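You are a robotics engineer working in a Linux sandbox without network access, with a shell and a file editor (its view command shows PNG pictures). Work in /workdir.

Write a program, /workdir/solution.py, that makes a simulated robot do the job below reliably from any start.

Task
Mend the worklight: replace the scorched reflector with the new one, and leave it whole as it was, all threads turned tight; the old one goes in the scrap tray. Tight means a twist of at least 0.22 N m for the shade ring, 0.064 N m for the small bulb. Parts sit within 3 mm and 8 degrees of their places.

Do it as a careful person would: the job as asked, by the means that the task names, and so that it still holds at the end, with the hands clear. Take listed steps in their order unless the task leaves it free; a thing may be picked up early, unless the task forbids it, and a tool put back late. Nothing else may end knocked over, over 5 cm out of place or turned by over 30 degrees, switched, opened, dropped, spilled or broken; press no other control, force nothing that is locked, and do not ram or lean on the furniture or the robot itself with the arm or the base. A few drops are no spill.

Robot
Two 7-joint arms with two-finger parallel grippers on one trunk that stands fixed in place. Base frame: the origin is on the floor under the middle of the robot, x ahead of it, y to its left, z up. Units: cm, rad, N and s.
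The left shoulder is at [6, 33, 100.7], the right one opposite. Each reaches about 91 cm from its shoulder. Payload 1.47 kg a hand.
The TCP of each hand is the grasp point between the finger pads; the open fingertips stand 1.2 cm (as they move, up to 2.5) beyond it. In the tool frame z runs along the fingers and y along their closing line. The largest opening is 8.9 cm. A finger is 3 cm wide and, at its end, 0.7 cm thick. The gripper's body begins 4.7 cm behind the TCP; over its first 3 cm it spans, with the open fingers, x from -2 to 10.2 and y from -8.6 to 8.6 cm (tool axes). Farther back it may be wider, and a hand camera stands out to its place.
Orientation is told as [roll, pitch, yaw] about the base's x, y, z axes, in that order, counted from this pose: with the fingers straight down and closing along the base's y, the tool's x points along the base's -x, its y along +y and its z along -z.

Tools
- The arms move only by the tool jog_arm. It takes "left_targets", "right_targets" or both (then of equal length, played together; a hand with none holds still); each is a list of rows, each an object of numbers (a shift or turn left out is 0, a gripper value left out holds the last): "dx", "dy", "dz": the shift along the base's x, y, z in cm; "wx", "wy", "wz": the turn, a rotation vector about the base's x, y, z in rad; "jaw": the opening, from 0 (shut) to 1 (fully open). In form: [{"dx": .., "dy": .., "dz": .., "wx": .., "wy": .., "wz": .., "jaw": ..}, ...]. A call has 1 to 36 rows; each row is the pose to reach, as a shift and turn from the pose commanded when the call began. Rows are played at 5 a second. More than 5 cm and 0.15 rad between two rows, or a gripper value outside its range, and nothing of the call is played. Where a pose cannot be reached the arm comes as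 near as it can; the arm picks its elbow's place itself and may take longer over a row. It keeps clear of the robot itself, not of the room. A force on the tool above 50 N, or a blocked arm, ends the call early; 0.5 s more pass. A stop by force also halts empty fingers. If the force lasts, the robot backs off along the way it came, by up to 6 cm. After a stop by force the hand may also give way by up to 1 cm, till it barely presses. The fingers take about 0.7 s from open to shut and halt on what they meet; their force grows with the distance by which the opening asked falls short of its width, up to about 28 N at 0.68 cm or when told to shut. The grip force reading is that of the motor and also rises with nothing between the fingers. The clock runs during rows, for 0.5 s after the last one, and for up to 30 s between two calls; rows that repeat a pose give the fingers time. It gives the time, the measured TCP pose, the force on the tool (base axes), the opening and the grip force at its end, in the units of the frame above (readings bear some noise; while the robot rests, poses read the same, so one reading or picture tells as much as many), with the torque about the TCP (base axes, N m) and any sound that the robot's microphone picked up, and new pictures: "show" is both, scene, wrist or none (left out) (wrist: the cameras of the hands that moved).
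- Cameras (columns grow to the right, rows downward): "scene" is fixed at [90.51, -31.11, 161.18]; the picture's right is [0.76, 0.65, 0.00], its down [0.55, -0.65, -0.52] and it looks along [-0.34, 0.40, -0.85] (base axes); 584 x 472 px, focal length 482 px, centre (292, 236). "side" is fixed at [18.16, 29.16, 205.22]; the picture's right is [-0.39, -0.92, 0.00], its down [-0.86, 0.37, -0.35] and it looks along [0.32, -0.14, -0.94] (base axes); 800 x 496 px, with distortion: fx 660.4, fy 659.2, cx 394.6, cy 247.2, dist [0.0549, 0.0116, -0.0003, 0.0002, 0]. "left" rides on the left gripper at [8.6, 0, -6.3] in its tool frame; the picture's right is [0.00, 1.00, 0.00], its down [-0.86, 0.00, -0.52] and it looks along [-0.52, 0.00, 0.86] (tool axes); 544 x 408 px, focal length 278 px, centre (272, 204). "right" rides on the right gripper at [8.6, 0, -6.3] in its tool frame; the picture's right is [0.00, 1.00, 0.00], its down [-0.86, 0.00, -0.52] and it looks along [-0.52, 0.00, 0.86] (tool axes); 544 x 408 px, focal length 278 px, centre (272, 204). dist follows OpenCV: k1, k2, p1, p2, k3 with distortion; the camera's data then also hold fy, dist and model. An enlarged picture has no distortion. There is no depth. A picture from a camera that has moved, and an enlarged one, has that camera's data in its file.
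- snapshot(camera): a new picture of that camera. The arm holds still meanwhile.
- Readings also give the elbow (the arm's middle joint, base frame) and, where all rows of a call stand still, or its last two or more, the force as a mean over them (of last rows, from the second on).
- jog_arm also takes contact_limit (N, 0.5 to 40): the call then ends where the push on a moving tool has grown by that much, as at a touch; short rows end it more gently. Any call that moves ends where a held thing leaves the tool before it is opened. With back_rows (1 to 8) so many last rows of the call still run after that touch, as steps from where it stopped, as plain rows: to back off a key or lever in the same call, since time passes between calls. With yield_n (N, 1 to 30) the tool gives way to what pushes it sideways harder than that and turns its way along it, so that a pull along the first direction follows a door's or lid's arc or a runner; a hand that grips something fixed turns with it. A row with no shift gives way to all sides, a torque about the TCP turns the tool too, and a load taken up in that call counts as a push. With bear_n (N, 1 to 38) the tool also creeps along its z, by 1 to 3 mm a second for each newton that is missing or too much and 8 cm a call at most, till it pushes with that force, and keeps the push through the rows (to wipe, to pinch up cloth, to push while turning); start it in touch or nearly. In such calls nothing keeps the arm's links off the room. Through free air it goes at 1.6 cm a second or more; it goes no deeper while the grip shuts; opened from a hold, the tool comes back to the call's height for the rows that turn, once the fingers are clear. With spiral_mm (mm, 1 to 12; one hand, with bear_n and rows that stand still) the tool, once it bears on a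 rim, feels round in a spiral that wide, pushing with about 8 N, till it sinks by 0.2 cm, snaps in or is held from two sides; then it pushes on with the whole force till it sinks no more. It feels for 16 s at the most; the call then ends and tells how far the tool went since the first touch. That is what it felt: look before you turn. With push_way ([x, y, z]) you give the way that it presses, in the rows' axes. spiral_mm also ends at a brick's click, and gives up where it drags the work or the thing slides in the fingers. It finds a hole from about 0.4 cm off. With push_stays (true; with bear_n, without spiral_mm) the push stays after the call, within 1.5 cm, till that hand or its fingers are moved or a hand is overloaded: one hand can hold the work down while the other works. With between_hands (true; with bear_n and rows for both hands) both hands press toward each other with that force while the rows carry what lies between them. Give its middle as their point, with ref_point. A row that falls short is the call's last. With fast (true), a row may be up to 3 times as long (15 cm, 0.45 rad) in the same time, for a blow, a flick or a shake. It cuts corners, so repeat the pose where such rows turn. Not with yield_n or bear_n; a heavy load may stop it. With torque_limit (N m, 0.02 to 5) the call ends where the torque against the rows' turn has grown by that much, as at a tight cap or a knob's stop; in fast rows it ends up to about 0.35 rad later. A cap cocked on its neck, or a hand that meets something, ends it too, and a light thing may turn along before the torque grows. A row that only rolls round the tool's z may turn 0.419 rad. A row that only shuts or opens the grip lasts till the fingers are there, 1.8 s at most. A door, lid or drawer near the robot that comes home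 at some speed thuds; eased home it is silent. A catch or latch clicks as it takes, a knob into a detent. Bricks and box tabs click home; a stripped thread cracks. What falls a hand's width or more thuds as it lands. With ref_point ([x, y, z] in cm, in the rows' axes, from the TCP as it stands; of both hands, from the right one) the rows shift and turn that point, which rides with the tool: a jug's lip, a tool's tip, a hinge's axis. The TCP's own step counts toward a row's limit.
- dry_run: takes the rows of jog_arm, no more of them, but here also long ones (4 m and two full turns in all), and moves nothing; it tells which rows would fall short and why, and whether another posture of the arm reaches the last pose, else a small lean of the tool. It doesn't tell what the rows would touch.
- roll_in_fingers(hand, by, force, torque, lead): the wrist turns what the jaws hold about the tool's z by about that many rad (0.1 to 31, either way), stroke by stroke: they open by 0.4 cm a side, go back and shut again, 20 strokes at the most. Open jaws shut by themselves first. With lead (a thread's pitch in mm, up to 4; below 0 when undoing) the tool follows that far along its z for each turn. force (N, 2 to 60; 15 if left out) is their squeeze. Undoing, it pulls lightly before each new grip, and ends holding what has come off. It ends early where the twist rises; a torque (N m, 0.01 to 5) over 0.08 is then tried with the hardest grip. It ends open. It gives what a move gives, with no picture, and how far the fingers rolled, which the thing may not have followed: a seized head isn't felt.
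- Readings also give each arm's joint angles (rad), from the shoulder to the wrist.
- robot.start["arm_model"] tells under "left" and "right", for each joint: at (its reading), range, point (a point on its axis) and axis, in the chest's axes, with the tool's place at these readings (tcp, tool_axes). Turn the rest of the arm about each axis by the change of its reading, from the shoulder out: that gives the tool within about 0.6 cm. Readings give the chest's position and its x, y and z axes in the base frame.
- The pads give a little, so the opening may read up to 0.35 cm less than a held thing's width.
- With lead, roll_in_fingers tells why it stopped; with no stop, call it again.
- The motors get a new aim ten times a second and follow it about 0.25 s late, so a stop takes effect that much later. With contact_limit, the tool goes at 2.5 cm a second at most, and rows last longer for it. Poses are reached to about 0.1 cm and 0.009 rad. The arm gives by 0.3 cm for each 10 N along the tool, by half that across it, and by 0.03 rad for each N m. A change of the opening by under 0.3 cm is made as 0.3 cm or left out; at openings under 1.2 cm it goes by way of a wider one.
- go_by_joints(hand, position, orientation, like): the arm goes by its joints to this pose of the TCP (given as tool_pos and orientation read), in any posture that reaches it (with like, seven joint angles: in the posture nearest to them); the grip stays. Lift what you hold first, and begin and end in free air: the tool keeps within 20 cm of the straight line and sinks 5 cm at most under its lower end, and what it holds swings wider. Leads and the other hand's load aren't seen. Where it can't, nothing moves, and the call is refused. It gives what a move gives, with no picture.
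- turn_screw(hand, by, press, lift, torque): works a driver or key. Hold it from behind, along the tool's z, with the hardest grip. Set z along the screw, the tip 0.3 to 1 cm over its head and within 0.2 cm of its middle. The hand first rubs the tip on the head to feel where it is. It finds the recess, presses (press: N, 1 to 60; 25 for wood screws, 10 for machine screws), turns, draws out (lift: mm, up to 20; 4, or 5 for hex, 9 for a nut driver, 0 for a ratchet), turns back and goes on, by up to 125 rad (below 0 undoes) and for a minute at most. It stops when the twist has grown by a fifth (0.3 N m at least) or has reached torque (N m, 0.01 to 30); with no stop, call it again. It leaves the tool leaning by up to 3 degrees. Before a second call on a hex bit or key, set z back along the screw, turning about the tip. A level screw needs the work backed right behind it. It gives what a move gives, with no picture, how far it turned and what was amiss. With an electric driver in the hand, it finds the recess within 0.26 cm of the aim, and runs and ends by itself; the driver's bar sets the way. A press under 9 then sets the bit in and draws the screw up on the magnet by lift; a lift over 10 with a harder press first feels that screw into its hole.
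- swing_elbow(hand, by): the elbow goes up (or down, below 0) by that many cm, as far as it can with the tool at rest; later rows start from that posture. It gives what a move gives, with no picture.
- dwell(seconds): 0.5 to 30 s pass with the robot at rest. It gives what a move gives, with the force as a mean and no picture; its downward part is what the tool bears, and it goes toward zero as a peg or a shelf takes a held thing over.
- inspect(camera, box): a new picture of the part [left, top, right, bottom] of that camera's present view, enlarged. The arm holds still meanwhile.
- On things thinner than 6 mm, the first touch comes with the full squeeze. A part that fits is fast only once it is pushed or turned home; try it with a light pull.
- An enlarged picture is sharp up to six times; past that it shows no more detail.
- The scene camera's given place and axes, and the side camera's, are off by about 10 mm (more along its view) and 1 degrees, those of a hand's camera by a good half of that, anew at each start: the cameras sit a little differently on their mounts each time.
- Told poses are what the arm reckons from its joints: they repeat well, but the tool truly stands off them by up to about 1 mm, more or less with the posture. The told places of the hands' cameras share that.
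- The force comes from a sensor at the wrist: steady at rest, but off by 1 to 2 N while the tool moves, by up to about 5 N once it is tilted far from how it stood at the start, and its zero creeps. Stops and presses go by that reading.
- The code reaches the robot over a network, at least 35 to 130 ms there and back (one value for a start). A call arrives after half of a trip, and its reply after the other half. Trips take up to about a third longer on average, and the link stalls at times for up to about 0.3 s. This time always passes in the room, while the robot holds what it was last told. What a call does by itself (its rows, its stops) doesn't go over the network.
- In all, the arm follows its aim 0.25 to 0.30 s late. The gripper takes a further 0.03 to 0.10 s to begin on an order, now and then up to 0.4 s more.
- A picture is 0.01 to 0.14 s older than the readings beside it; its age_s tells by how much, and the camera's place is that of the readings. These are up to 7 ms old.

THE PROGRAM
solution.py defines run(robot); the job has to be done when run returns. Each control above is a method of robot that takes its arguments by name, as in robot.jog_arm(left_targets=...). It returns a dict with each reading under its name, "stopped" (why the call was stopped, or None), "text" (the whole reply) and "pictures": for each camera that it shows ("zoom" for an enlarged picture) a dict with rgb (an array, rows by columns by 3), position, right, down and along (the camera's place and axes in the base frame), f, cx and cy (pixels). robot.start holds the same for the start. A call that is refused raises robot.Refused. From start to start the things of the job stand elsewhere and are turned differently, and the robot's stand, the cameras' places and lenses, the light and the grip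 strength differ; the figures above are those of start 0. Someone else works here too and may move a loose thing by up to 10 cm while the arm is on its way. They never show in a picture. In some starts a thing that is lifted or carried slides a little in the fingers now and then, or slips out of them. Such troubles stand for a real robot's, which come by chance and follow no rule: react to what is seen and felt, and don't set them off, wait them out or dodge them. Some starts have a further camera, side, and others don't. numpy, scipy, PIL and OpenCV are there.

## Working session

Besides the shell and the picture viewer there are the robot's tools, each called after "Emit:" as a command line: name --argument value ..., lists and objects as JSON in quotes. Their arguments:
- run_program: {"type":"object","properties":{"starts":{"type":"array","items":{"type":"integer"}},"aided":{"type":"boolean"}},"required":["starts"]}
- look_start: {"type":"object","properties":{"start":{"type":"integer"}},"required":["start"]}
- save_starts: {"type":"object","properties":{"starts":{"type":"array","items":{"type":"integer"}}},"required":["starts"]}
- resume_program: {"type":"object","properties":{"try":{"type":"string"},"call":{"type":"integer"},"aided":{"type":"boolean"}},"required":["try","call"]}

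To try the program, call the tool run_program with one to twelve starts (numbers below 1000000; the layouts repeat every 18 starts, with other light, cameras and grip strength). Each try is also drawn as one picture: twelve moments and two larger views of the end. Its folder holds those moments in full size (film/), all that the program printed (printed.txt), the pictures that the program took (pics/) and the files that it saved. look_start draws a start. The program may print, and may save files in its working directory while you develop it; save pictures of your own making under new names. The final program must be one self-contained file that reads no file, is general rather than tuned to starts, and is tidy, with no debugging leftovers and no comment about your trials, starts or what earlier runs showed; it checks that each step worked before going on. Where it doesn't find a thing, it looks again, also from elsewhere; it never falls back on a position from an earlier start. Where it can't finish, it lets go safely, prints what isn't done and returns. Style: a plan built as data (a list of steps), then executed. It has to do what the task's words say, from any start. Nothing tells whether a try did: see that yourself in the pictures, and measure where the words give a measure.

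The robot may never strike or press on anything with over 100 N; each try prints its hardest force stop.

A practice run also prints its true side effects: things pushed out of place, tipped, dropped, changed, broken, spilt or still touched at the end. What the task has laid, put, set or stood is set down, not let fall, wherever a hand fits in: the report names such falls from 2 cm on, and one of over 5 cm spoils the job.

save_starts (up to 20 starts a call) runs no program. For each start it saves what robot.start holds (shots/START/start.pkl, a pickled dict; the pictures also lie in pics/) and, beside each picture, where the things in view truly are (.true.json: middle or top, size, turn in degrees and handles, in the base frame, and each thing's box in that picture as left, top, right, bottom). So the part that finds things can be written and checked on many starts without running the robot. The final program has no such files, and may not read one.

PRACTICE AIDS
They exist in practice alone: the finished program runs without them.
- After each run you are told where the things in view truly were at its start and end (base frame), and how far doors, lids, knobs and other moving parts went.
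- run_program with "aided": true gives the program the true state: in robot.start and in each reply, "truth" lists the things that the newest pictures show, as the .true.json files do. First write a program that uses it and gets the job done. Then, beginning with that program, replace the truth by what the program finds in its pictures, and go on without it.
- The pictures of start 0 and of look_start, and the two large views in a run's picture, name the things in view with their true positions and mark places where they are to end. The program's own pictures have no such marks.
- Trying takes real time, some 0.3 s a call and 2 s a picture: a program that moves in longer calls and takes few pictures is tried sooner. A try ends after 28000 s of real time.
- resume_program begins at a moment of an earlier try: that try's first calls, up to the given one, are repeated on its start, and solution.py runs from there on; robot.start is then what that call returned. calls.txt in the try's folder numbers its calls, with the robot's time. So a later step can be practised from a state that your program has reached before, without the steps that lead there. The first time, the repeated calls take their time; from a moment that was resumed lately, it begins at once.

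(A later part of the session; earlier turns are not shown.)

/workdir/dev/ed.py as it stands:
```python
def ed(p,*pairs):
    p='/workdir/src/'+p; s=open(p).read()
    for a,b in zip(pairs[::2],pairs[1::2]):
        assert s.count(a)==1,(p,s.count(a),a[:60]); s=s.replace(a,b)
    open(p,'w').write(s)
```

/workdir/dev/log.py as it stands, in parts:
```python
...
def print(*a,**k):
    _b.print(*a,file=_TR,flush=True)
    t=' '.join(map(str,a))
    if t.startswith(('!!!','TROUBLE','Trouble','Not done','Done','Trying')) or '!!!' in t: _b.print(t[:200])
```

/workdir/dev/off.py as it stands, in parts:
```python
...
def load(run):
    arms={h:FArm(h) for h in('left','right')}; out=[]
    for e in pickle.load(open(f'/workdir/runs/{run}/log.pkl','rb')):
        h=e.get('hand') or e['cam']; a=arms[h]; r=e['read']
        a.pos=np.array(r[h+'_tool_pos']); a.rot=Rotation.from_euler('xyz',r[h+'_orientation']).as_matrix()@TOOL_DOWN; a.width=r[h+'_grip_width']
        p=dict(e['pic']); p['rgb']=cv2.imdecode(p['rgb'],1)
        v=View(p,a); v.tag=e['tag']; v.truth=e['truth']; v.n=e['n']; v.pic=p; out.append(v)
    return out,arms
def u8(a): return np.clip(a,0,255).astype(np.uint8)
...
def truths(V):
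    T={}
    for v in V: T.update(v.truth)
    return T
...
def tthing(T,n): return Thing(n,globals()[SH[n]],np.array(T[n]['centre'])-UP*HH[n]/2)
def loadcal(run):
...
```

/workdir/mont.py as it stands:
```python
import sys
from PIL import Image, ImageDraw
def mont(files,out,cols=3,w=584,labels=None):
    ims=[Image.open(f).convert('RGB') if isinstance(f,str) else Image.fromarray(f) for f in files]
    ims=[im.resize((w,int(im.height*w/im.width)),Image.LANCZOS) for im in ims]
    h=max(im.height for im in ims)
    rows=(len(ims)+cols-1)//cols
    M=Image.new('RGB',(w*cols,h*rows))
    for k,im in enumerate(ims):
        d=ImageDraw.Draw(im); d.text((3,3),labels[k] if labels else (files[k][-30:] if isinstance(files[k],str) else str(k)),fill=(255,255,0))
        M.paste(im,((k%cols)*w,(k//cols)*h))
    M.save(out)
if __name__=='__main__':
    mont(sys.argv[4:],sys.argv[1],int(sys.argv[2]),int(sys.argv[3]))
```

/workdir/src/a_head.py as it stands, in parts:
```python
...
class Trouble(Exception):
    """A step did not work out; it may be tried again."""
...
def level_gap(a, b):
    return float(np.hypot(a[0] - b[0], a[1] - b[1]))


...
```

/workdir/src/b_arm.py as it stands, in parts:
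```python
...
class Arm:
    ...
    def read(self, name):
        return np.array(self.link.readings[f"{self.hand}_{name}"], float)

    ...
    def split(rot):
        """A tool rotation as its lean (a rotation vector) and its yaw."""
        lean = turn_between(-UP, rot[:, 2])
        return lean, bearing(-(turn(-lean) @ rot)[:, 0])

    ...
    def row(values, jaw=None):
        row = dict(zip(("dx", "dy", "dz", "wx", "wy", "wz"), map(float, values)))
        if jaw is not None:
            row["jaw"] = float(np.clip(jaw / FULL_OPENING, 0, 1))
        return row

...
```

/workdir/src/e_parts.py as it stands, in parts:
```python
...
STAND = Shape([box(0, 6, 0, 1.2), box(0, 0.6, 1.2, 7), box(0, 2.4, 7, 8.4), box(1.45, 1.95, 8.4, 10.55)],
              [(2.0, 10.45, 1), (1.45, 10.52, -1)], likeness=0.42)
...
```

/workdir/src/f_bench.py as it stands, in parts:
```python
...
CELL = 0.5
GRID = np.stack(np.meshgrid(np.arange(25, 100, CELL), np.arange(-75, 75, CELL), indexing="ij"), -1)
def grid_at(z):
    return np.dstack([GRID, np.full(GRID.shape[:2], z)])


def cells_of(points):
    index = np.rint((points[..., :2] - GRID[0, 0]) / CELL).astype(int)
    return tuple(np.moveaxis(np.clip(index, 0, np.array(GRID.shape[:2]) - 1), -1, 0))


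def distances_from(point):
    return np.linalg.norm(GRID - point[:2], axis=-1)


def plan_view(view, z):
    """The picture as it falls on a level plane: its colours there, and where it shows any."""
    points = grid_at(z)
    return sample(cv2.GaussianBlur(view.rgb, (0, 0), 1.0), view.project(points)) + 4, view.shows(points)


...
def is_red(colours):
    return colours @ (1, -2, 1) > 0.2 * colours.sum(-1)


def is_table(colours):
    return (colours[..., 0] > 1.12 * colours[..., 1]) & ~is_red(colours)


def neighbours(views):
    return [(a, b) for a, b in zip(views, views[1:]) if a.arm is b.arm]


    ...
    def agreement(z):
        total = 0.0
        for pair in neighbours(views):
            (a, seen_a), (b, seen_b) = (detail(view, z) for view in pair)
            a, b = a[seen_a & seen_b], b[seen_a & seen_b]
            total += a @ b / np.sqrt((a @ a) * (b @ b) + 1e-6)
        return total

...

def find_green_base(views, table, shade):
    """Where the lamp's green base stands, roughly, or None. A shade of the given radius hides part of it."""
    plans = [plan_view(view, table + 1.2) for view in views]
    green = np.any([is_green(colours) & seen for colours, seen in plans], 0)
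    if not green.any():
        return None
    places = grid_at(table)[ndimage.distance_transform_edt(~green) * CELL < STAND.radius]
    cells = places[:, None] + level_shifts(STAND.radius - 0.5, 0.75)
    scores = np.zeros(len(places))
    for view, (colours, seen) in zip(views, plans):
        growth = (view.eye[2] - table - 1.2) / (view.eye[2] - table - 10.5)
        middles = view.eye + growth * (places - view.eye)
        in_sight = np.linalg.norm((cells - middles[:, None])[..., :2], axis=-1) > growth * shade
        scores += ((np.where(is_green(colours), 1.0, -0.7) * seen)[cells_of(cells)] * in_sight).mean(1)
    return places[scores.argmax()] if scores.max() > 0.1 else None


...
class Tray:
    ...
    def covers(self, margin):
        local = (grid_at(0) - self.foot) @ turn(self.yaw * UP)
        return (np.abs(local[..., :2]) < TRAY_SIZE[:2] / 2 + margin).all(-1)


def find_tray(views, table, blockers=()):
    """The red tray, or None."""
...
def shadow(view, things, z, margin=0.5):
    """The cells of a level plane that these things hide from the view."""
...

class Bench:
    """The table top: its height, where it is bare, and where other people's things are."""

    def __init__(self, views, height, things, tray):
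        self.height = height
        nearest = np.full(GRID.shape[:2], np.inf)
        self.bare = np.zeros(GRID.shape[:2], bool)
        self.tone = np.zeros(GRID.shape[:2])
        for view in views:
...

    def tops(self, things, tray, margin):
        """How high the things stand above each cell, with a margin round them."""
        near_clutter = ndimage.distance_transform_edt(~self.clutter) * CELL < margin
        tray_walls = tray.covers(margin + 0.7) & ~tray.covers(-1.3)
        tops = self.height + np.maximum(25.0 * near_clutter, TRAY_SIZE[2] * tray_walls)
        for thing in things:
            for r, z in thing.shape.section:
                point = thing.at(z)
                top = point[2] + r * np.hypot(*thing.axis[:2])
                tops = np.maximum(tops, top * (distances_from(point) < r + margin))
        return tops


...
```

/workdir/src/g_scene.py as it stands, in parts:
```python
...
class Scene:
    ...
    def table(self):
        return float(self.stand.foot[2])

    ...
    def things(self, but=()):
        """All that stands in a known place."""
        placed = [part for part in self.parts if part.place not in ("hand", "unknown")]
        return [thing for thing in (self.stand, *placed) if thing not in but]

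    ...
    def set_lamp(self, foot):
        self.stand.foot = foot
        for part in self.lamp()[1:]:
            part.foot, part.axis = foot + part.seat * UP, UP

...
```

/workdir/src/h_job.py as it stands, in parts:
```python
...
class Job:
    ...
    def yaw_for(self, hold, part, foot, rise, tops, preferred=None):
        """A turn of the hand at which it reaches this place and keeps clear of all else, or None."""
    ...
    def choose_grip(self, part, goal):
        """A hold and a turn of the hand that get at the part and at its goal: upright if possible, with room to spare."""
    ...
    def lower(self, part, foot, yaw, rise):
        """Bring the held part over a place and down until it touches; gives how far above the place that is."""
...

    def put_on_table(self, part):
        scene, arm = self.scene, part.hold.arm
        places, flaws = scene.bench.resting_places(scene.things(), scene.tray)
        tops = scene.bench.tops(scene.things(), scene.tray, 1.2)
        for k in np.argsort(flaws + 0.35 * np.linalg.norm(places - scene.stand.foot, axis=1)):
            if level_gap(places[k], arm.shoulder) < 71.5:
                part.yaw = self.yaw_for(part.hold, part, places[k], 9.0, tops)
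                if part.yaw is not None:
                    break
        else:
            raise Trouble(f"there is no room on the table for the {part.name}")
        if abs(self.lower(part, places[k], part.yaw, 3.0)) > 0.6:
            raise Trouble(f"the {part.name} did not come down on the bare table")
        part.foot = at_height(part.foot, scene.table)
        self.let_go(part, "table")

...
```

Emit:
run_program --starts '[63,57,60,59,66]' --aided true

```text
start 63: the program ran to its end; ended at 32 s after 18 calls; force stops 0; side effects: none; picture: runs/034_start63/film.png
truly, at the start (base frame, cm): worklight middle [65.7, -17.7, 77.3], turned -118.0 degrees; new reflector middle [66.2, 17.6, 73.5], turned 1.0 degrees; shade ring middle [65.7, -17.7, 81.5], turned -118.0 degrees; small bulb middle [65.7, -17.7, 84.3], turned -118.0 degrees; wire guard middle [65.7, -17.7, 85.4], turned -118.0 degrees; scorched reflector middle [65.7, -17.7, 81.9], turned -118.0 degrees; scrap tray top [70.6, -45.0, 72.4], turned -82.0 degrees
truly, at the end (base frame, cm): worklight middle [65.7, -17.7, 77.3], turned -118.0 degrees; new reflector middle [66.2, 17.6, 73.5], turned 1.0 degrees; shade ring middle [65.7, -17.7, 81.5], turned -118.0 degrees; small bulb middle [65.7, -17.7, 84.3], turned -118.0 degrees; wire guard middle [65.7, -17.7, 85.4], turned -118.0 degrees; scorched reflector middle [65.7, -17.7, 81.9], turned -118.0 degrees; scrap tray top [70.6, -45.0, 72.4], turned -82.0 degrees; pliers handle middle [74.7, 54.4, 81.0], turned to 0.0 degrees (shut 0.0, open 36.0); steel pliers middle [75.2, 53.2, 80.9], turned -90.0 degrees; black screwdriver middle [76.6, 62.0, 81.4], turned 95.0 degrees; insulating tape roll middle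 [81.4, 57.1, 81.4], turned -70.0 degrees; glass cup middle [86.6, 53.9, 83.9], turned -90.0 degrees; extension cord middle [63.2, 43.2, 67.3]; plug cover middle [83.3, 37.0, 73.1], turned 48.0 degrees; lead plug middle [83.3, 37.0, 72.4], turned 48.0 degrees; brass pin middle [84.3, 34.8, 72.6], turned 48.0 degrees
truly, parts that move: pliers handle turns from 0 (shut) to 36 (open) degrees: 0 at the start, 0 to 0 on the way, 0 at the end
Done: the worklight is whole again, and the scorched reflector is in the tray.

start 57: the program ran to its end; ended at 31 s after 18 calls; force stops 0; side effects: none; picture: runs/034_start57/film.png
truly, at the start (base frame, cm): worklight middle [65.5, 10.0, 77.3], turned -108.0 degrees; new reflector middle [67.1, 44.5, 73.5], turned -174.0 degrees; shade ring middle [65.5, 10.0, 81.5], turned -108.0 degrees; small bulb middle [65.5, 10.0, 84.3], turned -108.0 degrees; wire guard middle [65.5, 10.0, 85.4], turned -108.0 degrees; scorched reflector middle [65.5, 10.0, 81.9], turned -108.0 degrees; scrap tray top [73.0, -17.0, 72.4], turned -87.0 degrees; scrap tray middle [73.0, -17.0, 73.7], turned -87.0 degrees
truly, at the end (base frame, cm): worklight middle [65.5, 10.0, 77.3], turned -108.0 degrees; new reflector middle [67.1, 44.5, 73.5], turned -174.0 degrees; shade ring middle [65.5, 10.0, 81.5], turned -108.0 degrees; small bulb middle [65.5, 10.0, 84.3], turned -108.0 degrees; wire guard middle [65.5, 10.0, 85.4], turned -108.0 degrees; scorched reflector middle [65.5, 10.0, 81.9], turned -108.0 degrees; scrap tray top [73.0, -17.0, 72.4], turned -87.0 degrees; pliers handle middle [74.7, 74.4, 81.0], turned to 0.0 degrees (shut 0.0, open 36.0); steel pliers middle [75.2, 73.2, 80.9], turned -90.0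 degrees; extension cord middle [63.2, 63.2, 67.3]; insulating tape roll middle [81.4, 77.1, 81.4], turned -70.0 degrees; plug cover middle [83.3, 57.0, 73.1], turned 48.0 degrees; lead plug middle [83.3, 57.0, 72.4], turned 48.0 degrees; three-way socket block middle [83.7, 47.3, 73.0], turned -171.0 degrees; glass cup middle [86.6, 73.9, 83.9], turned -90.0 degrees; black screwdriver middle [76.6, 82.0, 81.4], turned 95.0 degrees
truly, parts that move: pliers handle turns from 0 (shut) to 36 (open) degrees: 0 at the start, 0 to 0 on the way, 0 at the end
Done: the worklight is whole again, and the scorched reflector is in the tray.

start 60: the program ran to its end; ended at 32 s after 18 calls; force stops 0; side effects: none; picture: runs/034_start60/film.png
truly, at the start (base frame, cm): worklight middle [49.7, 2.9, 77.3], turned -125.0 degrees; new reflector middle [50.3, 29.6, 73.5], turned 98.0 degrees; shade ring middle [49.7, 2.9, 81.5], turned -125.0 degrees; small bulb middle [49.7, 2.9, 84.3], turned -125.0 degrees; wire guard middle [49.7, 2.9, 85.4], turned -125.0 degrees; scorched reflector middle [49.7, 2.9, 81.9], turned -125.0 degrees; scrap tray top [52.6, -29.4, 72.4], turned -96.0 degrees; orange tester screwdriver middle [68.0, 25.1, 72.6], turned -12.0 degrees; scrap tray middle [52.6, -29.4, 73.7], turned -96.0 degrees
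truly, at the end (base frame, cm): worklight middle [49.7, 2.9, 77.3], turned -125.0 degrees; new reflector middle [50.3, 29.6, 73.5], turned 98.0 degrees; shade ring middle [49.7, 2.9, 81.5], turned -125.0 degrees; small bulb middle [49.7, 2.9, 84.3], turned -125.0 degrees; wire guard middle [49.7, 2.9, 85.4], turned -125.0 degrees; scorched reflector middle [49.7, 2.9, 81.9], turned -125.0 degrees; scrap tray top [52.6, -29.4, 72.4], turned -96.0 degrees; steel pliers middle [60.2, 63.2, 80.9], turned -90.0 degrees; pliers handle middle [59.7, 64.4, 81.0], turned to 0.0 degrees (shut 0.0, open 36.0); glass cup middle [71.6, 63.9, 83.9], turned -90.0 degrees; insulating tape roll middle [66.4, 67.1, 81.4], turned -70.0 degrees; black screwdriver middle [61.6, 72.0, 81.4], turned 95.0 degrees; plug cover middle [68.3, 47.0, 73.1], turned 48.0 degrees; white plug middle [73.7, 47.0, 76.1], turned 172.0 degrees; lead plug middle [68.3, 47.0, 72.4], turned 48.0 degrees; left box flap middle [79.7, 54.9, 79.0], turned to 204.0 degrees (shut 0.0, open 204.0)
truly, parts that move: outlet switch turns from -12 (shut) to 12 (open) degrees: -12 at the start, -12 to -12 on the way, -12 at the end; lamp switch turns from -12 (shut) to 12 (open) degrees: -12 at the start, -12 to -12 on the way, -12 at the end; top bench drawer slides from 0 (shut) to 414 (open) mm: 0 at the start, 0 to 0 on the way, 0 at the end; pliers handle turns from 0 (shut) to 36 (open) degrees: 0 at the start, 0 to 0 on the way, 0 at the end; left box flap turns from 0 (shut) to 204 (open) degrees: 204 at the start, 204 to 204 on the way, 204 at the end
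Done: the worklight is whole again, and the scorched reflector is in the tray.

start 59: the program ran to its end; ended at 31 s after 18 calls; force stops 0; side effects: none; picture: runs/034_start59/film.png
truly, at the start (base frame, cm): worklight middle [72.0, 12.3, 77.3], turned -86.0 degrees; new reflector middle [69.6, 35.8, 73.5], turned 103.0 degrees; shade ring middle [72.0, 12.3, 81.5], turned -86.0 degrees; small bulb middle [72.0, 12.3, 84.3], turned -86.0 degrees; wire guard middle [72.0, 12.3, 85.4], turned -86.0 degrees; scorched reflector middle [72.0, 12.3, 81.9], turned -86.0 degrees; scrap tray top [73.0, -31.3, 72.4], turned -91.0 degrees
truly, at the end (base frame, cm): worklight middle [72.0, 12.3, 77.3], turned -86.0 degrees; new reflector middle [69.6, 35.8, 73.5], turned 103.0 degrees; shade ring middle [72.0, 12.3, 81.5], turned -86.0 degrees; small bulb middle [72.0, 12.3, 84.3], turned -86.0 degrees; wire guard middle [72.0, 12.3, 85.4], turned -86.0 degrees; scorched reflector middle [72.0, 12.3, 81.9], turned -86.0 degrees; scrap tray top [73.0, -31.3, 72.4], turned -91.0 degrees; pliers handle middle [79.7, 64.4, 81.0], turned to 0.0 degrees (shut 0.0, open 36.0); steel pliers middle [80.2, 63.2, 80.9], turned -90.0 degrees; extension cord middle [68.2, 53.2, 67.3]; black screwdriver middle [81.6, 72.0, 81.4], turned 95.0 degrees; insulating tape roll middle [86.4, 67.1, 81.4], turned -70.0 degrees; glass cup middle [91.6, 63.9, 83.9], turned -90.0 degrees; plug cover middle [88.3, 47.0, 73.1], turned 48.0 degrees; lead plug middle [88.3, 47.0, 72.4], turned 48.0 degrees
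truly, parts that move: pliers handle turns from 0 (shut) to 36 (open) degrees: 0 at the start, 0 to 0 on the way, 0 at the end
Done: the worklight is whole again, and the scorched reflector is in the tray.

start 66: the program ran to its end; ended at 28 s after 17 calls; force stops 0; side effects: none; picture: runs/034_start66/film.png
truly, at the start (base frame, cm): worklight middle [50.5, -0.1, 77.3], turned -59.0 degrees; new reflector middle [50.5, 23.5, 73.5], turned 76.0 degrees; shade ring middle [50.5, -0.1, 81.5], turned -59.0 degrees; small bulb middle [50.5, -0.1, 84.3], turned -59.0 degrees; wire guard middle [50.5, -0.1, 85.4], turned -59.0 degrees; scorched reflector middle [50.5, -0.1, 81.9], turned -59.0 degrees; scrap tray top [58.3, -32.0, 72.4], turned -92.0 degrees; scrap tray middle [58.3, -32.0, 73.7], turned -92.0 degrees; orange tester screwdriver middle [68.0, 20.1, 72.6], turned -12.0 degrees; worklight leaflet middle [80.0, -15.0, 85.3], turned -90.0 degrees; white plug middle [72.2, 17.9, 74.0], turned 161.0 degrees; three-way socket block middle [68.7, 32.3, 73.0], turned -171.0 degrees; white plug middle [72.8, 14.1, 73.3], turned -151.0 degrees; white plug middle [74.7, 10.0, 73.7], turned 85.0 degrees
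truly, at the end (base frame, cm): worklight middle [50.5, -0.1, 77.3], turned -59.0 degrees; new reflector middle [50.5, 23.5, 73.5], turned 76.0 degrees; shade ring middle [50.5, -0.1, 81.5], turned -59.0 degrees; small bulb middle [50.5, -0.1, 84.3], turned -59.0 degrees; wire guard middle [50.5, -0.1, 85.4], turned -59.0 degrees; scorched reflector middle [50.5, -0.1, 81.9], turned -59.0 degrees; scrap tray top [58.3, -32.0, 72.4], turned -92.0 degrees; pliers handle middle [59.7, 59.4, 81.0], turned to 0.0 degrees (shut 0.0, open 36.0); steel pliers middle [60.2, 58.2, 80.9], turned -90.0 degrees; insulating tape roll middle [66.4, 62.1, 81.4], turned -70.0 degrees; glass cup middle [71.6, 58.9, 83.9], turned -90.0 degrees; black screwdriver middle [61.6, 67.0, 81.4], turned 95.0 degrees; left box flap middle [79.7, 49.9, 79.0], turned to 204.0 degrees (shut 0.0, open 204.0); plug cover middle [68.3, 42.0, 73.1], turned 48.0 degrees; white plug middle [73.7, 42.0, 76.1], turned 172.0 degrees; lead plug middle [68.3, 42.0, 72.4], turned 48.0 degrees
truly, parts that move: outlet switch turns from -12 (shut) to 12 (open) degrees: -12 at the start, -12 to -12 on the way, -12 at the end; lamp switch turns from -12 (shut) to 12 (open) degrees: -12 at the start, -12 to -12 on the way, -12 at the end; pliers handle turns from 0 (shut) to 36 (open) degrees: 0 at the start, 0 to 0 on the way, 0 at the end; left box flap turns from 0 (shut) to 204 (open) degrees: 204 at the start, 204 to 204 on the way, 204 at the end
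Done: the worklight is whole again, and the scorched reflector is in the tray.
```

```bash
cd /workdir; python - <<'E'
exec(open('dev/ed.py').read())
s=open('src/f_bench.py').read()
a=s.index('def neighbours(views):'); b=s.index('def find_green_base')
s=s[:a]+'''def agreement(views, z):
    """How alike neighbouring views of one hand look round each cell of a level plane: 1 where a surface lies in it."""
    def detail(view):
        colours, seen = plan_view(view, z)
        tones = cv2.GaussianBlur(np.log(colours.mean(-1) + 10), (0, 0), 0.7)
        return np.tanh(25 * np.gradient(tones, axis=1)), seen

    details, best = [detail(view) for view in views], np.zeros(GRID.shape[:2])
    for k in range(len(views) - 1):
        if views[k].arm is views[k + 1].arm:
            (a, seen_a), (b, seen_b) = details[k:k + 2]
            ab, aa, bb = (cv2.GaussianBlur(pair * seen_a * seen_b, (0, 0), 4) for pair in (a * b, a * a, b * b))
            best = np.maximum(best, seen_a * seen_b * 2 * ab / (aa + bb + 0.04))
    return best


def table_height(views):
    return float(max(np.arange(60, 88, 1.0), key=lambda z: np.sum(agreement(views, z) ** 3)))


def raised_surfaces(views, table):
    """The cells over which the views show a surface well above the table."""
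    raised = np.zeros(GRID.shape[:2], bool)
    for z in table + np.arange(4, 20, 0.5):
        raised |= agreement(views, z) > 0.7
    return raised


'''+s[b:]
open('src/f_bench.py','w').write(s)
E
cat > dev/t15.py <<'E'
exec(open('/workdir/dev/off.py').read())
import time
out=[]
for r in sys.argv[1].split(','):
    V,arms=load(r); V=V[:6]; t0=time.time(); h=table_height(V); t1=time.time()
    A=np.array([agreement(V,72+z) for z in np.arange(4,20,.5)]); print(r,h,round(t1-t0,1),round(time.time()-t1,1))
    near=np.full(GRID.shape[:2],np.inf); im=np.zeros((*near.shape,3))
    for v in V:
        c,s=plan_view(v,72); d=np.where(s,distances_from(v.eye),np.inf); b=d<near; im[b]=c[b]; near[b]=d[b]
    m=A.max(0); hm=cv2.applyColorMap(u8(A.argmax(0)*8),cv2.COLORMAP_JET)[...,::-1]*np.clip((m[...,None]-.5)/.3,0,1)
    o=u8(im*1.4); o[(m>.7)]=(o[m>.7]*.4+np.array([0,150,0])).astype(np.uint8)
    out+=[u8(x)[::-1,::-1] for x in (o,hm,np.dstack([agreement(V,72)*255]*3))]
mont(out,'/workdir/v/a.png',3,520)
E
python dev/t15.py 034_start57,034_start59,034_start60,034_start63,034_start66
```

```text
034_start57 72.0 1.8 2.1
034_start59 72.0 1.4 1.6
034_start60 73.0 1.4 1.6
034_start63 73.0 1.5 1.8
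034_start66 74.0 1.5 1.7
```

View /workdir/v/a.png

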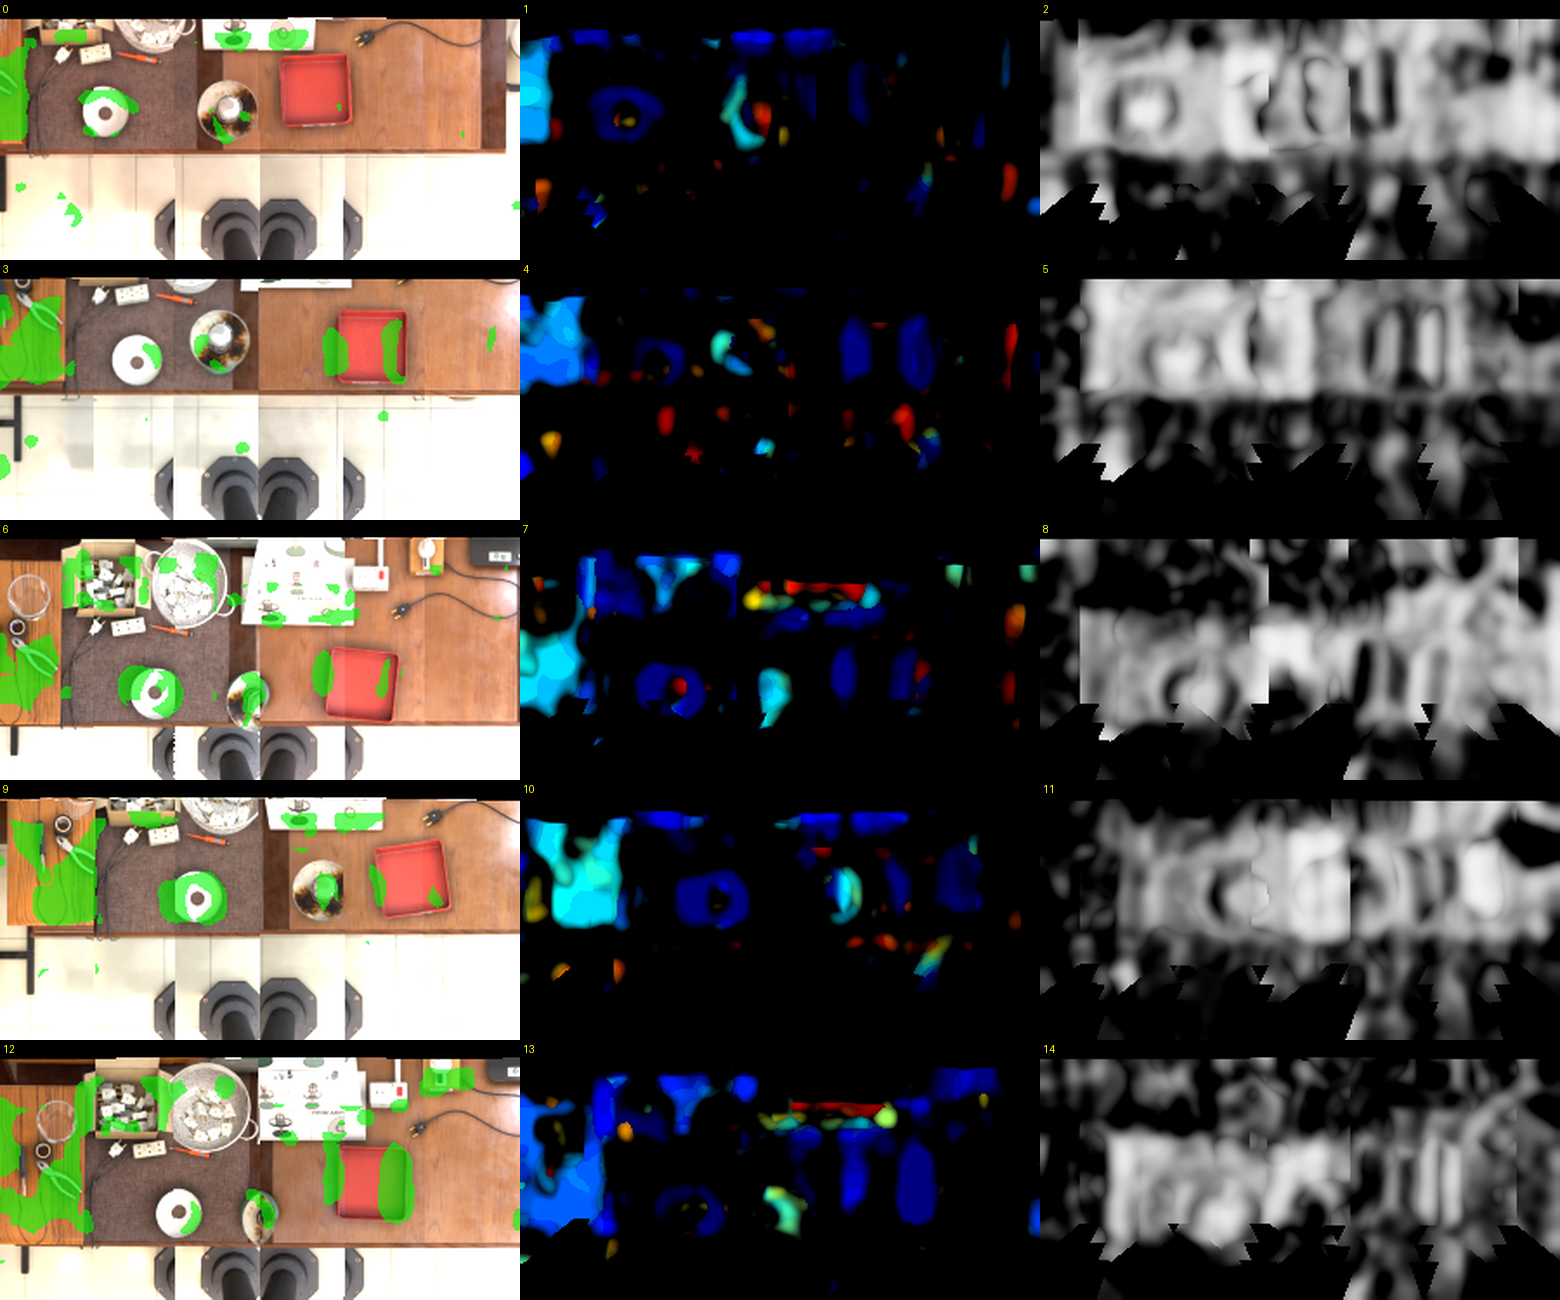

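```bash
cd /workdir; python - <<'E'
exec(open('dev/ed.py').read())
s=open('src/f_bench.py').read()
a=s.index('def raised_surfaces'); b=s.index('def find_green_base')
s=s[:a]+'''def raised_surfaces(views, table, known):
    """The cells, other than the known ones, over which the views show a broad surface well above the table."""
    raised = np.any([agreement(views, z) > 0.62 for z in table + np.arange(5, 20, 0.5)], 0)
    patches, _ = ndimage.label(raised & ~known)
    broad = (np.bincount(patches.ravel())[patches] * CELL ** 2 > 50) & (patches > 0)
    return ndimage.binary_dilation(broad, iterations=4)


'''+s[b:]
a=s.index('class Bench:'); b=s.index('    def tops(self')
s=s[:a]+'''def clearance(cells):
    """How far each of these cells lies from the nearest other one."""
    return ndimage.distance_transform_edt(cells) * CELL


class Bench:
    """The table top: its height, where it is bare, and where other people's things are."""

    def __init__(self, views, height, things, tray):
        self.height = height
        nearest, colours = np.full(GRID.shape[:2], np.inf), np.full((*GRID.shape[:2], 3), 4.0)
        for view in views:
            plan, seen = plan_view(view, height)
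            distance = np.where(seen & ~shadow(view, things, height), distances_from(view.eye), np.inf)
            better = distance < nearest
            colours[better], nearest[better] = plan[better], distance[better]
        beside = np.min([distances_from(thing.foot) - thing.shape.radius for thing in things], 0)
        self.bare = is_table(colours) | tray.covers(2.5) | (beside < 1.5)
        self.bare |= ~ndimage.binary_opening(~self.bare, np.ones((2, 2)))
        solid = ndimage.binary_erosion(self.bare, np.ones((5, 1)))
        front = int(np.median(solid.argmax(0)[solid.any(0)]))
        self.bare &= ~raised_surfaces(views, height, tray.covers(4.0) | (beside < 5))
        self.bare[:front] = False
        self.clutter = ~self.bare & (beside > np.where(nearest < np.inf, 2.5, 7))
        self.clutter[:front + 8] = False
        tones = np.log(colours + 10)
        specks = np.abs(tones - ndimage.median_filter(tones, (7, 7, 1))).max(-1) * (beside > 2.5) * ~tray.covers(2.5)
        self.litter = ndimage.maximum_filter(ndimage.gaussian_filter(specks, 1.0), 15)
        self.gloom = np.maximum(60 - colours.mean(-1), 0)

    def resting_places(self, things, tray):
        """Bare places where a small part can stand, and how littered, dark or cramped each of them is."""
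        to_edge = clearance(self.bare)
        to_things = clearance((self.tops(things, tray, 0.0) <= self.height) & ~tray.covers(0.0))
        flaws = 100 * self.litter + 0.3 * self.gloom + 2.0 * np.maximum(11 - to_edge, 0)
        flaws += 3 * np.maximum(7.5 - to_things, 0) + 0.8 * np.maximum(11 - to_things, 0)
        good = (to_edge > 5.5) & (to_things > 4.5)
        good[1::2] = good[:, 1::2] = False
        return grid_at(self.height)[good], flaws[good]

'''+s[b:]
s=s.replace("near_clutter = ndimage.distance_transform_edt(~self.clutter) * CELL < margin","near_clutter = clearance(~self.clutter) < margin").replace("ndimage.distance_transform_edt(~green) * CELL < STAND.radius","clearance(~green) < STAND.radius")
c=s[s.index('def clearance'):s.index('class Bench')]
s=s.replace(c,'').replace('def plan_view',c+'def plan_view')
open('src/f_bench.py','w').write(s)
ed('h_job.py','''    def put_on_table(self, part):
        scene, arm = self.scene, part.hold.arm
        places, flaws = scene.bench.resting_places(scene.things(), scene.tray)
        tops = scene.bench.tops(scene.things(), scene.tray, 1.2)
        for k in np.argsort(flaws + 0.35 * np.linalg.norm(places - scene.stand.foot, axis=1)):
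            if level_gap(places[k], arm.shoulder) < 71.5:
                part.yaw = self.yaw_for(part.hold, part, places[k], 9.0, tops)
                if part.yaw is not None:
                    break
        else:
            raise Trouble(f"there is no room on the table for the {part.name}")
        if abs(self.lower(part, places[k], part.yaw, 3.0)) > 0.6:
            raise Trouble(f"the {part.name} did not come down on the bare table")
''','''    def choose_place(self, part):
        """A good place on the table for the held part, and the turn of the hand that gets it there."""
        scene, tops = self.scene, self.tops([part], 1.2)
        places, flaws = scene.bench.resting_places(scene.things(), scene.tray)
        for place in places[np.argsort(flaws + 0.35 * np.linalg.norm(places - scene.stand.foot, axis=1))]:
            if level_gap(place, part.hold.arm.shoulder) < 71.5:
                yaw = self.yaw_for(part.hold, part, place, 9.0, tops)
                if yaw is not None:
                    return place, yaw
        raise Trouble(f"there is no room on the table for the {part.name}")

    def put_on_table(self, part):
        scene = self.scene
        place, part.yaw = self.choose_place(part)
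        if abs(self.lower(part, place, part.yaw, 3.0)) > 0.45:
            scene.bench.bare &= distances_from(place) > 2
            raise Trouble(f"the {part.name} did not come down on the bare table")
''')
E
cat > dev/t16.py <<'E'
exec(open('/workdir/dev/off.py').read())
import time
class R: pass
out=[]
for r in sys.argv[1].split(','):
    V,arms=loadcal(r); V=[v for v in V if v.tag.startswith('survey')]; T=truths(V); k=int(r.split('start')[1])%18
    rb=R(); rb.start=pickle.load(open(f'/workdir/shots/{k}/start.pkl','rb')); job=Job(rb); sc=job.scene
    sc.set_lamp(tthing(T,'worklight').foot); sc.new.foot=tthing(T,'new reflector').foot; sc.new.place='table'
    job.arms.sort(key=lambda a: level_gap(a.shoulder,sc.stand.foot))
    sc.tray=find_tray(V,72,sc.things()); t0=time.time(); sc.bench=B=Bench(V,sc.table,sc.things(),sc.tray)
    near=np.full(GRID.shape[:2],np.inf); im=np.zeros((*near.shape,3))
    for v in V:
        c,s=plan_view(v,72); d=np.where(s,distances_from(v.eye),np.inf); b=d<near; im[b]=c[b]; near[b]=d[b]
    o=im*1.4; o[B.clutter]=o[B.clutter]*.5+[0,0,120]; o[...,1]+=np.clip((B.litter-.07)*1000,0,70)*B.bare
    o=cv2.resize(u8(o),None,fx=2,fy=2,interpolation=0); msg=[]
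    for p in (sc.guard,sc.bulb,sc.ring):
        p.hold,_=job.choose_grip(p,'table'); p.place='hand'; pl,yaw=job.choose_place(p); p.foot=pl; p.place='table'; p.yaw=yaw
        i,j=cells_of(pl); cv2.circle(o,(int(2*j),int(2*i)),11,(255,255,0),2); msg.append(f'{p.hold.arm.hand[0]}{pl[:2]} {B.litter[i,j]:.3f}')
    print(r,*msg,round(time.time()-t0,1)); out.append(o[::-1,::-1][:230])
mont(out,'/workdir/v/a.png',3,520,[r[-2:] for r in sys.argv[1].split(',')])
E
python dev/t16.py 034_start57,034_start59,034_start60,034_start63,034_start66,033_start36,033_start37,033_start43,033_start44,033_start49,033_start51,033_start52
```

```text
034_start57 l[70. 27.] 0.054 l[50. 16.] 0.009 l[50. 30.] 0.021 3.2Traceback (most recent call last):
  File "/workdir/dev/t16.py", line 17, in <module>
    p.hold,_=job.choose_grip(p,'table'); p.place='hand'; pl,yaw=job.choose_place(p); p.foot=pl; p.place='table'; p.yaw=yaw
                                                                ~~~~~~~~~~~~~~~~^^^
  File "/workdir/src/h_job.py", line 297, in choose_place
    raise Trouble(f"there is no room on the table for the {part.name}")
Trouble: there is no room on the table for the shade ring
```

```bash
cd /workdir; cat > dev/t17.py <<'E'
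exec(open('/workdir/dev/off.py').read())
for r in sorted(glob.glob('/workdir/runs/03[34]_start*')):
    r=r.split('/')[-1]; V,arms=load(r); V=[v for v in V if v.tag.startswith('survey')]; T=truths(V); row=[]
    new=tthing(T,'new reflector').foot; lamp=tthing(T,'worklight').foot; tr=np.array(T['scrap tray']['centre'])
    def ch(c): return np.log(c[...,0]/c[...,1])
    for v in (V[0],V[len(V)//2]):
        px=v.rgb.reshape(-1,3)+4; b=px.mean(1); sel=px[(b>np.percentile(b,75))&(px.max(1)<254)]
        c,s=plan_view(v,72); cast=np.median(ch(sel)) if len(sel) else 9
        d=distances_from(new); mat=ch(c)[s&(d>10)&(d<11)&(GRID[...,0]>new[0]-3)]; white=ch(c)[s&(d>4)&(d<5)]
        row.append(f"cast {cast:.2f} n{len(sel)//1000} mat {np.median(mat)-cast:.2f} white {np.median(white)-cast:.2f}" if len(mat) and len(white) else f'cast {cast:.2f}')
    A=agreement(V,72); prof=A[:,50:250].mean(1); f=np.argmax(prof>.6*prof.max())
    g=np.zeros(len(prof))
    for v in V:
        c,s=plan_view(v,72); g+=(np.abs(np.gradient(np.log(c.mean(-1)+10),axis=0))*s).sum(1)
    f2=f-6+g[f-6:f+7].argmax()
    print(r[-2:],*row,'| front',GRID[f,0,0],GRID[f2,0,0],'true~',round(T['steel pliers']['centre'][0]-17.2,1),round(prof.max(),2))
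E
python dev/t17.py 2>&1 | grep -v Warn
```

```text
23 cast 0.02 n50 mat 0.20 white -0.00 cast 0.01 n54 mat 0.18 white 0.10 | front 60.5 61.0 true~ 63.0 0.55
27 cast 0.05 n27 mat 0.17 white -0.02 cast 0.02 n55 mat 0.20 white 0.01 | front 54.5 55.5 true~ 58.0 0.56
Traceback (most recent call last):
  File "/workdir/dev/t17.py", line 4, in <module>
    new=tthing(T,'new reflector').foot; lamp=tthing(T,'worklight').foot; tr=np.array(T['scrap tray']['centre'])
                                                                                     ~^^^^^^^^^^^^^^
KeyError: 'scrap tray'
```

```bash
cd /workdir; sed -i "s/; tr=np.array(T\['scrap tray'\]\['centre'\])//; s/V,arms=load(r); V=\[v for v in V if v.tag.startswith('survey')\]; T=truths(V)/V,arms=load(r); T=truths(V[::-1]); V=[v for v in V if v.tag.startswith('survey')]/; s/T\['steel pliers'\]\['centre'\]\[0\]-17.2/T.get('steel pliers',{'centre':[0]})['centre'][0]-19.5/" dev/t17.py; python dev/t17.py 2>&1 | grep -v Warn
```

```text
23 cast 0.02 n50 mat 0.20 white -0.00 cast 0.01 n54 mat 0.18 white 0.10 | front 60.5 61.0 true~ 60.7 0.55
27 cast 0.05 n27 mat 0.17 white -0.02 cast 0.02 n55 mat 0.20 white 0.01 | front 54.5 55.5 true~ 55.7 0.56
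36 cast 0.07 n35 mat 0.17 white -0.01 cast 0.02 n55 mat 0.14 white -0.01 | front 49.5 51.0 true~ 50.7 0.48
37 cast 0.02 n55 mat 0.19 white -0.00 cast 0.03 n52 mat 0.19 white 0.00 | front 55.0 55.5 true~ 55.7 0.62
39 cast 0.04 n55 mat 0.18 white -0.00 cast 0.04 | front 55.5 56.0 true~ 55.7 0.52
42 cast 0.06 n55 mat 0.19 white -0.01 cast 0.04 n52 mat 0.19 white -0.02 | front 45.5 42.5 true~ 40.7 0.6
43 cast 0.05 n55 mat 0.19 white -0.01 cast 0.03 n48 mat 0.18 white -0.01 | front 54.5 55.0 true~ 55.7 0.59
44 cast 0.04 n50 mat 0.19 white 0.00 cast 0.01 n49 mat 0.17 white -0.02 | front 45.5 45.5 true~ 45.7 0.64
48 cast 0.11 n27 mat 0.20 white 0.00 cast 0.05 n55 mat 0.20 white 0.01 | front 48.5 48.5 true~ 40.7 0.66
49 cast 0.07 n47 mat 0.19 white 0.01 cast 0.07 n55 mat 0.20 white 0.00 | front 50.0 50.5 true~ 50.7 0.6
51 cast 0.03 n33 mat 0.18 white -0.01 cast 0.02 n54 mat 0.19 white -0.00 | front 46.5 46.0 true~ 45.7 0.54
52 cast 0.07 n35 mat 0.17 white -0.01 cast 0.05 n55 mat 0.17 white -0.01 | front 50.5 50.5 true~ 50.7 0.6
57 cast 0.13 n32 mat 0.19 white -0.02 cast 0.08 | front 54.5 55.5 true~ 55.7 0.69
59 cast 0.00 n45 mat 0.18 white -0.02 cast 0.03 n55 mat 0.20 white -0.09 | front 60.5 61.0 true~ 60.7 0.64
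60 cast 0.03 n19 mat 0.17 white -0.02 cast 0.09 n27 mat 0.19 white -0.02 | front 47.0 44.0 true~ 40.7 0.65
63 cast 0.03 n43 mat 0.19 white 0.01 cast 0.03 n55 mat 0.21 white 0.02 | front 54.0 55.0 true~ 55.7 0.64
66 cast 0.06 n53 mat 0.19 white 0.00 cast 0.05 n54 mat 0.20 white 0.00 | front 47.0 48.0 true~ 40.7 0.62
```

```bash
cd /workdir; python - <<'E'
exec(open('dev/ed.py').read())
ed('f_bench.py','''    return (colours[..., 0] > 1.12 * colours[..., 1]) & ~is_red(colours)
''','''    return (colours[..., 0] > 1.085 * colours[..., 1]) & ~is_red(colours)


def colour_cast(view):
    """The tint of the palest things in a wide view."""
    colours = view.rgb.reshape(-1, 3) + 4
    colours = colours[colours.min(1) > np.percentile(colours.min(1), 75) - 1]
    colours = colours[colours.max(1) < max(254, np.percentile(colours.max(1), 10) + 1)]
    return np.median(colours / colours.mean(1, keepdims=True), 0)
''','colours[better], nearest[better] = plan[better], distance[better]','colours[better], nearest[better] = plan[better] / colour_cast(view), distance[better]')
s=open('dev/t16.py').read()
s=s.replace("p.place='hand'; pl,yaw=job.choose_place(p); p.foot","p.place='hand'\n        try: pl,yaw=job.choose_place(p)\n        except Trouble as e: msg.append(str(e)); p.place='unknown'; continue\n        p.foot")
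open('dev/t16.py','w').write(s)
E
python dev/t16.py 034_start57,034_start59,034_start60,034_start63,034_start66,033_start36,033_start37,033_start43,033_start44,033_start49,033_start51,033_start52
```

```text
034_start57 l[73. 26.] 0.054 l[63. 24.] 0.060 l[67. 32.] 0.064 3.3
034_start59 l[76. 25.] 0.065 l[68. -2.] 0.084 there is no room on the table for the shade ring 3.2
034_start60 l[ 55. -11.] 0.036 l[58. 16.] 0.063 l[63. -5.] 0.029 2.9
034_start63 r[67.  3.] 0.051 r[ 71. -28.] 0.045 r[ 71. -62.] 0.041 3.1
034_start66 r[ 57. -13.] 0.040 r[57. 12.] 0.064 r[ 57. -53.] 0.035 3.0
033_start36 l[70. 21.] 0.092 l[62. 49.] 0.056 l[62. 59.] 0.058 2.1
033_start37 r[73. -9.] 0.035 r[ 67. -48.] 0.053 r[ 76. -43.] 0.067 2.2
033_start43 l[75. 17.] 0.057 l[69. 44.] 0.051 l[67. 54.] 0.050 2.1
033_start44 l[63. -9.] 0.045 l[62. 16.] 0.059 l[57. 47.] 0.056 2.2
033_start49 r[67.  4.] 0.095 r[ 66. -58.] 0.051 r[ 62. -70.] 0.075 2.1
033_start51 r[65.  7.] 0.069 r[55.  8.] 0.054 r[ 62. -58.] 0.050 2.0
033_start52 l[64. -4.] 0.036 l[68. 20.] 0.047 l[63. 48.] 0.044 2.0
```

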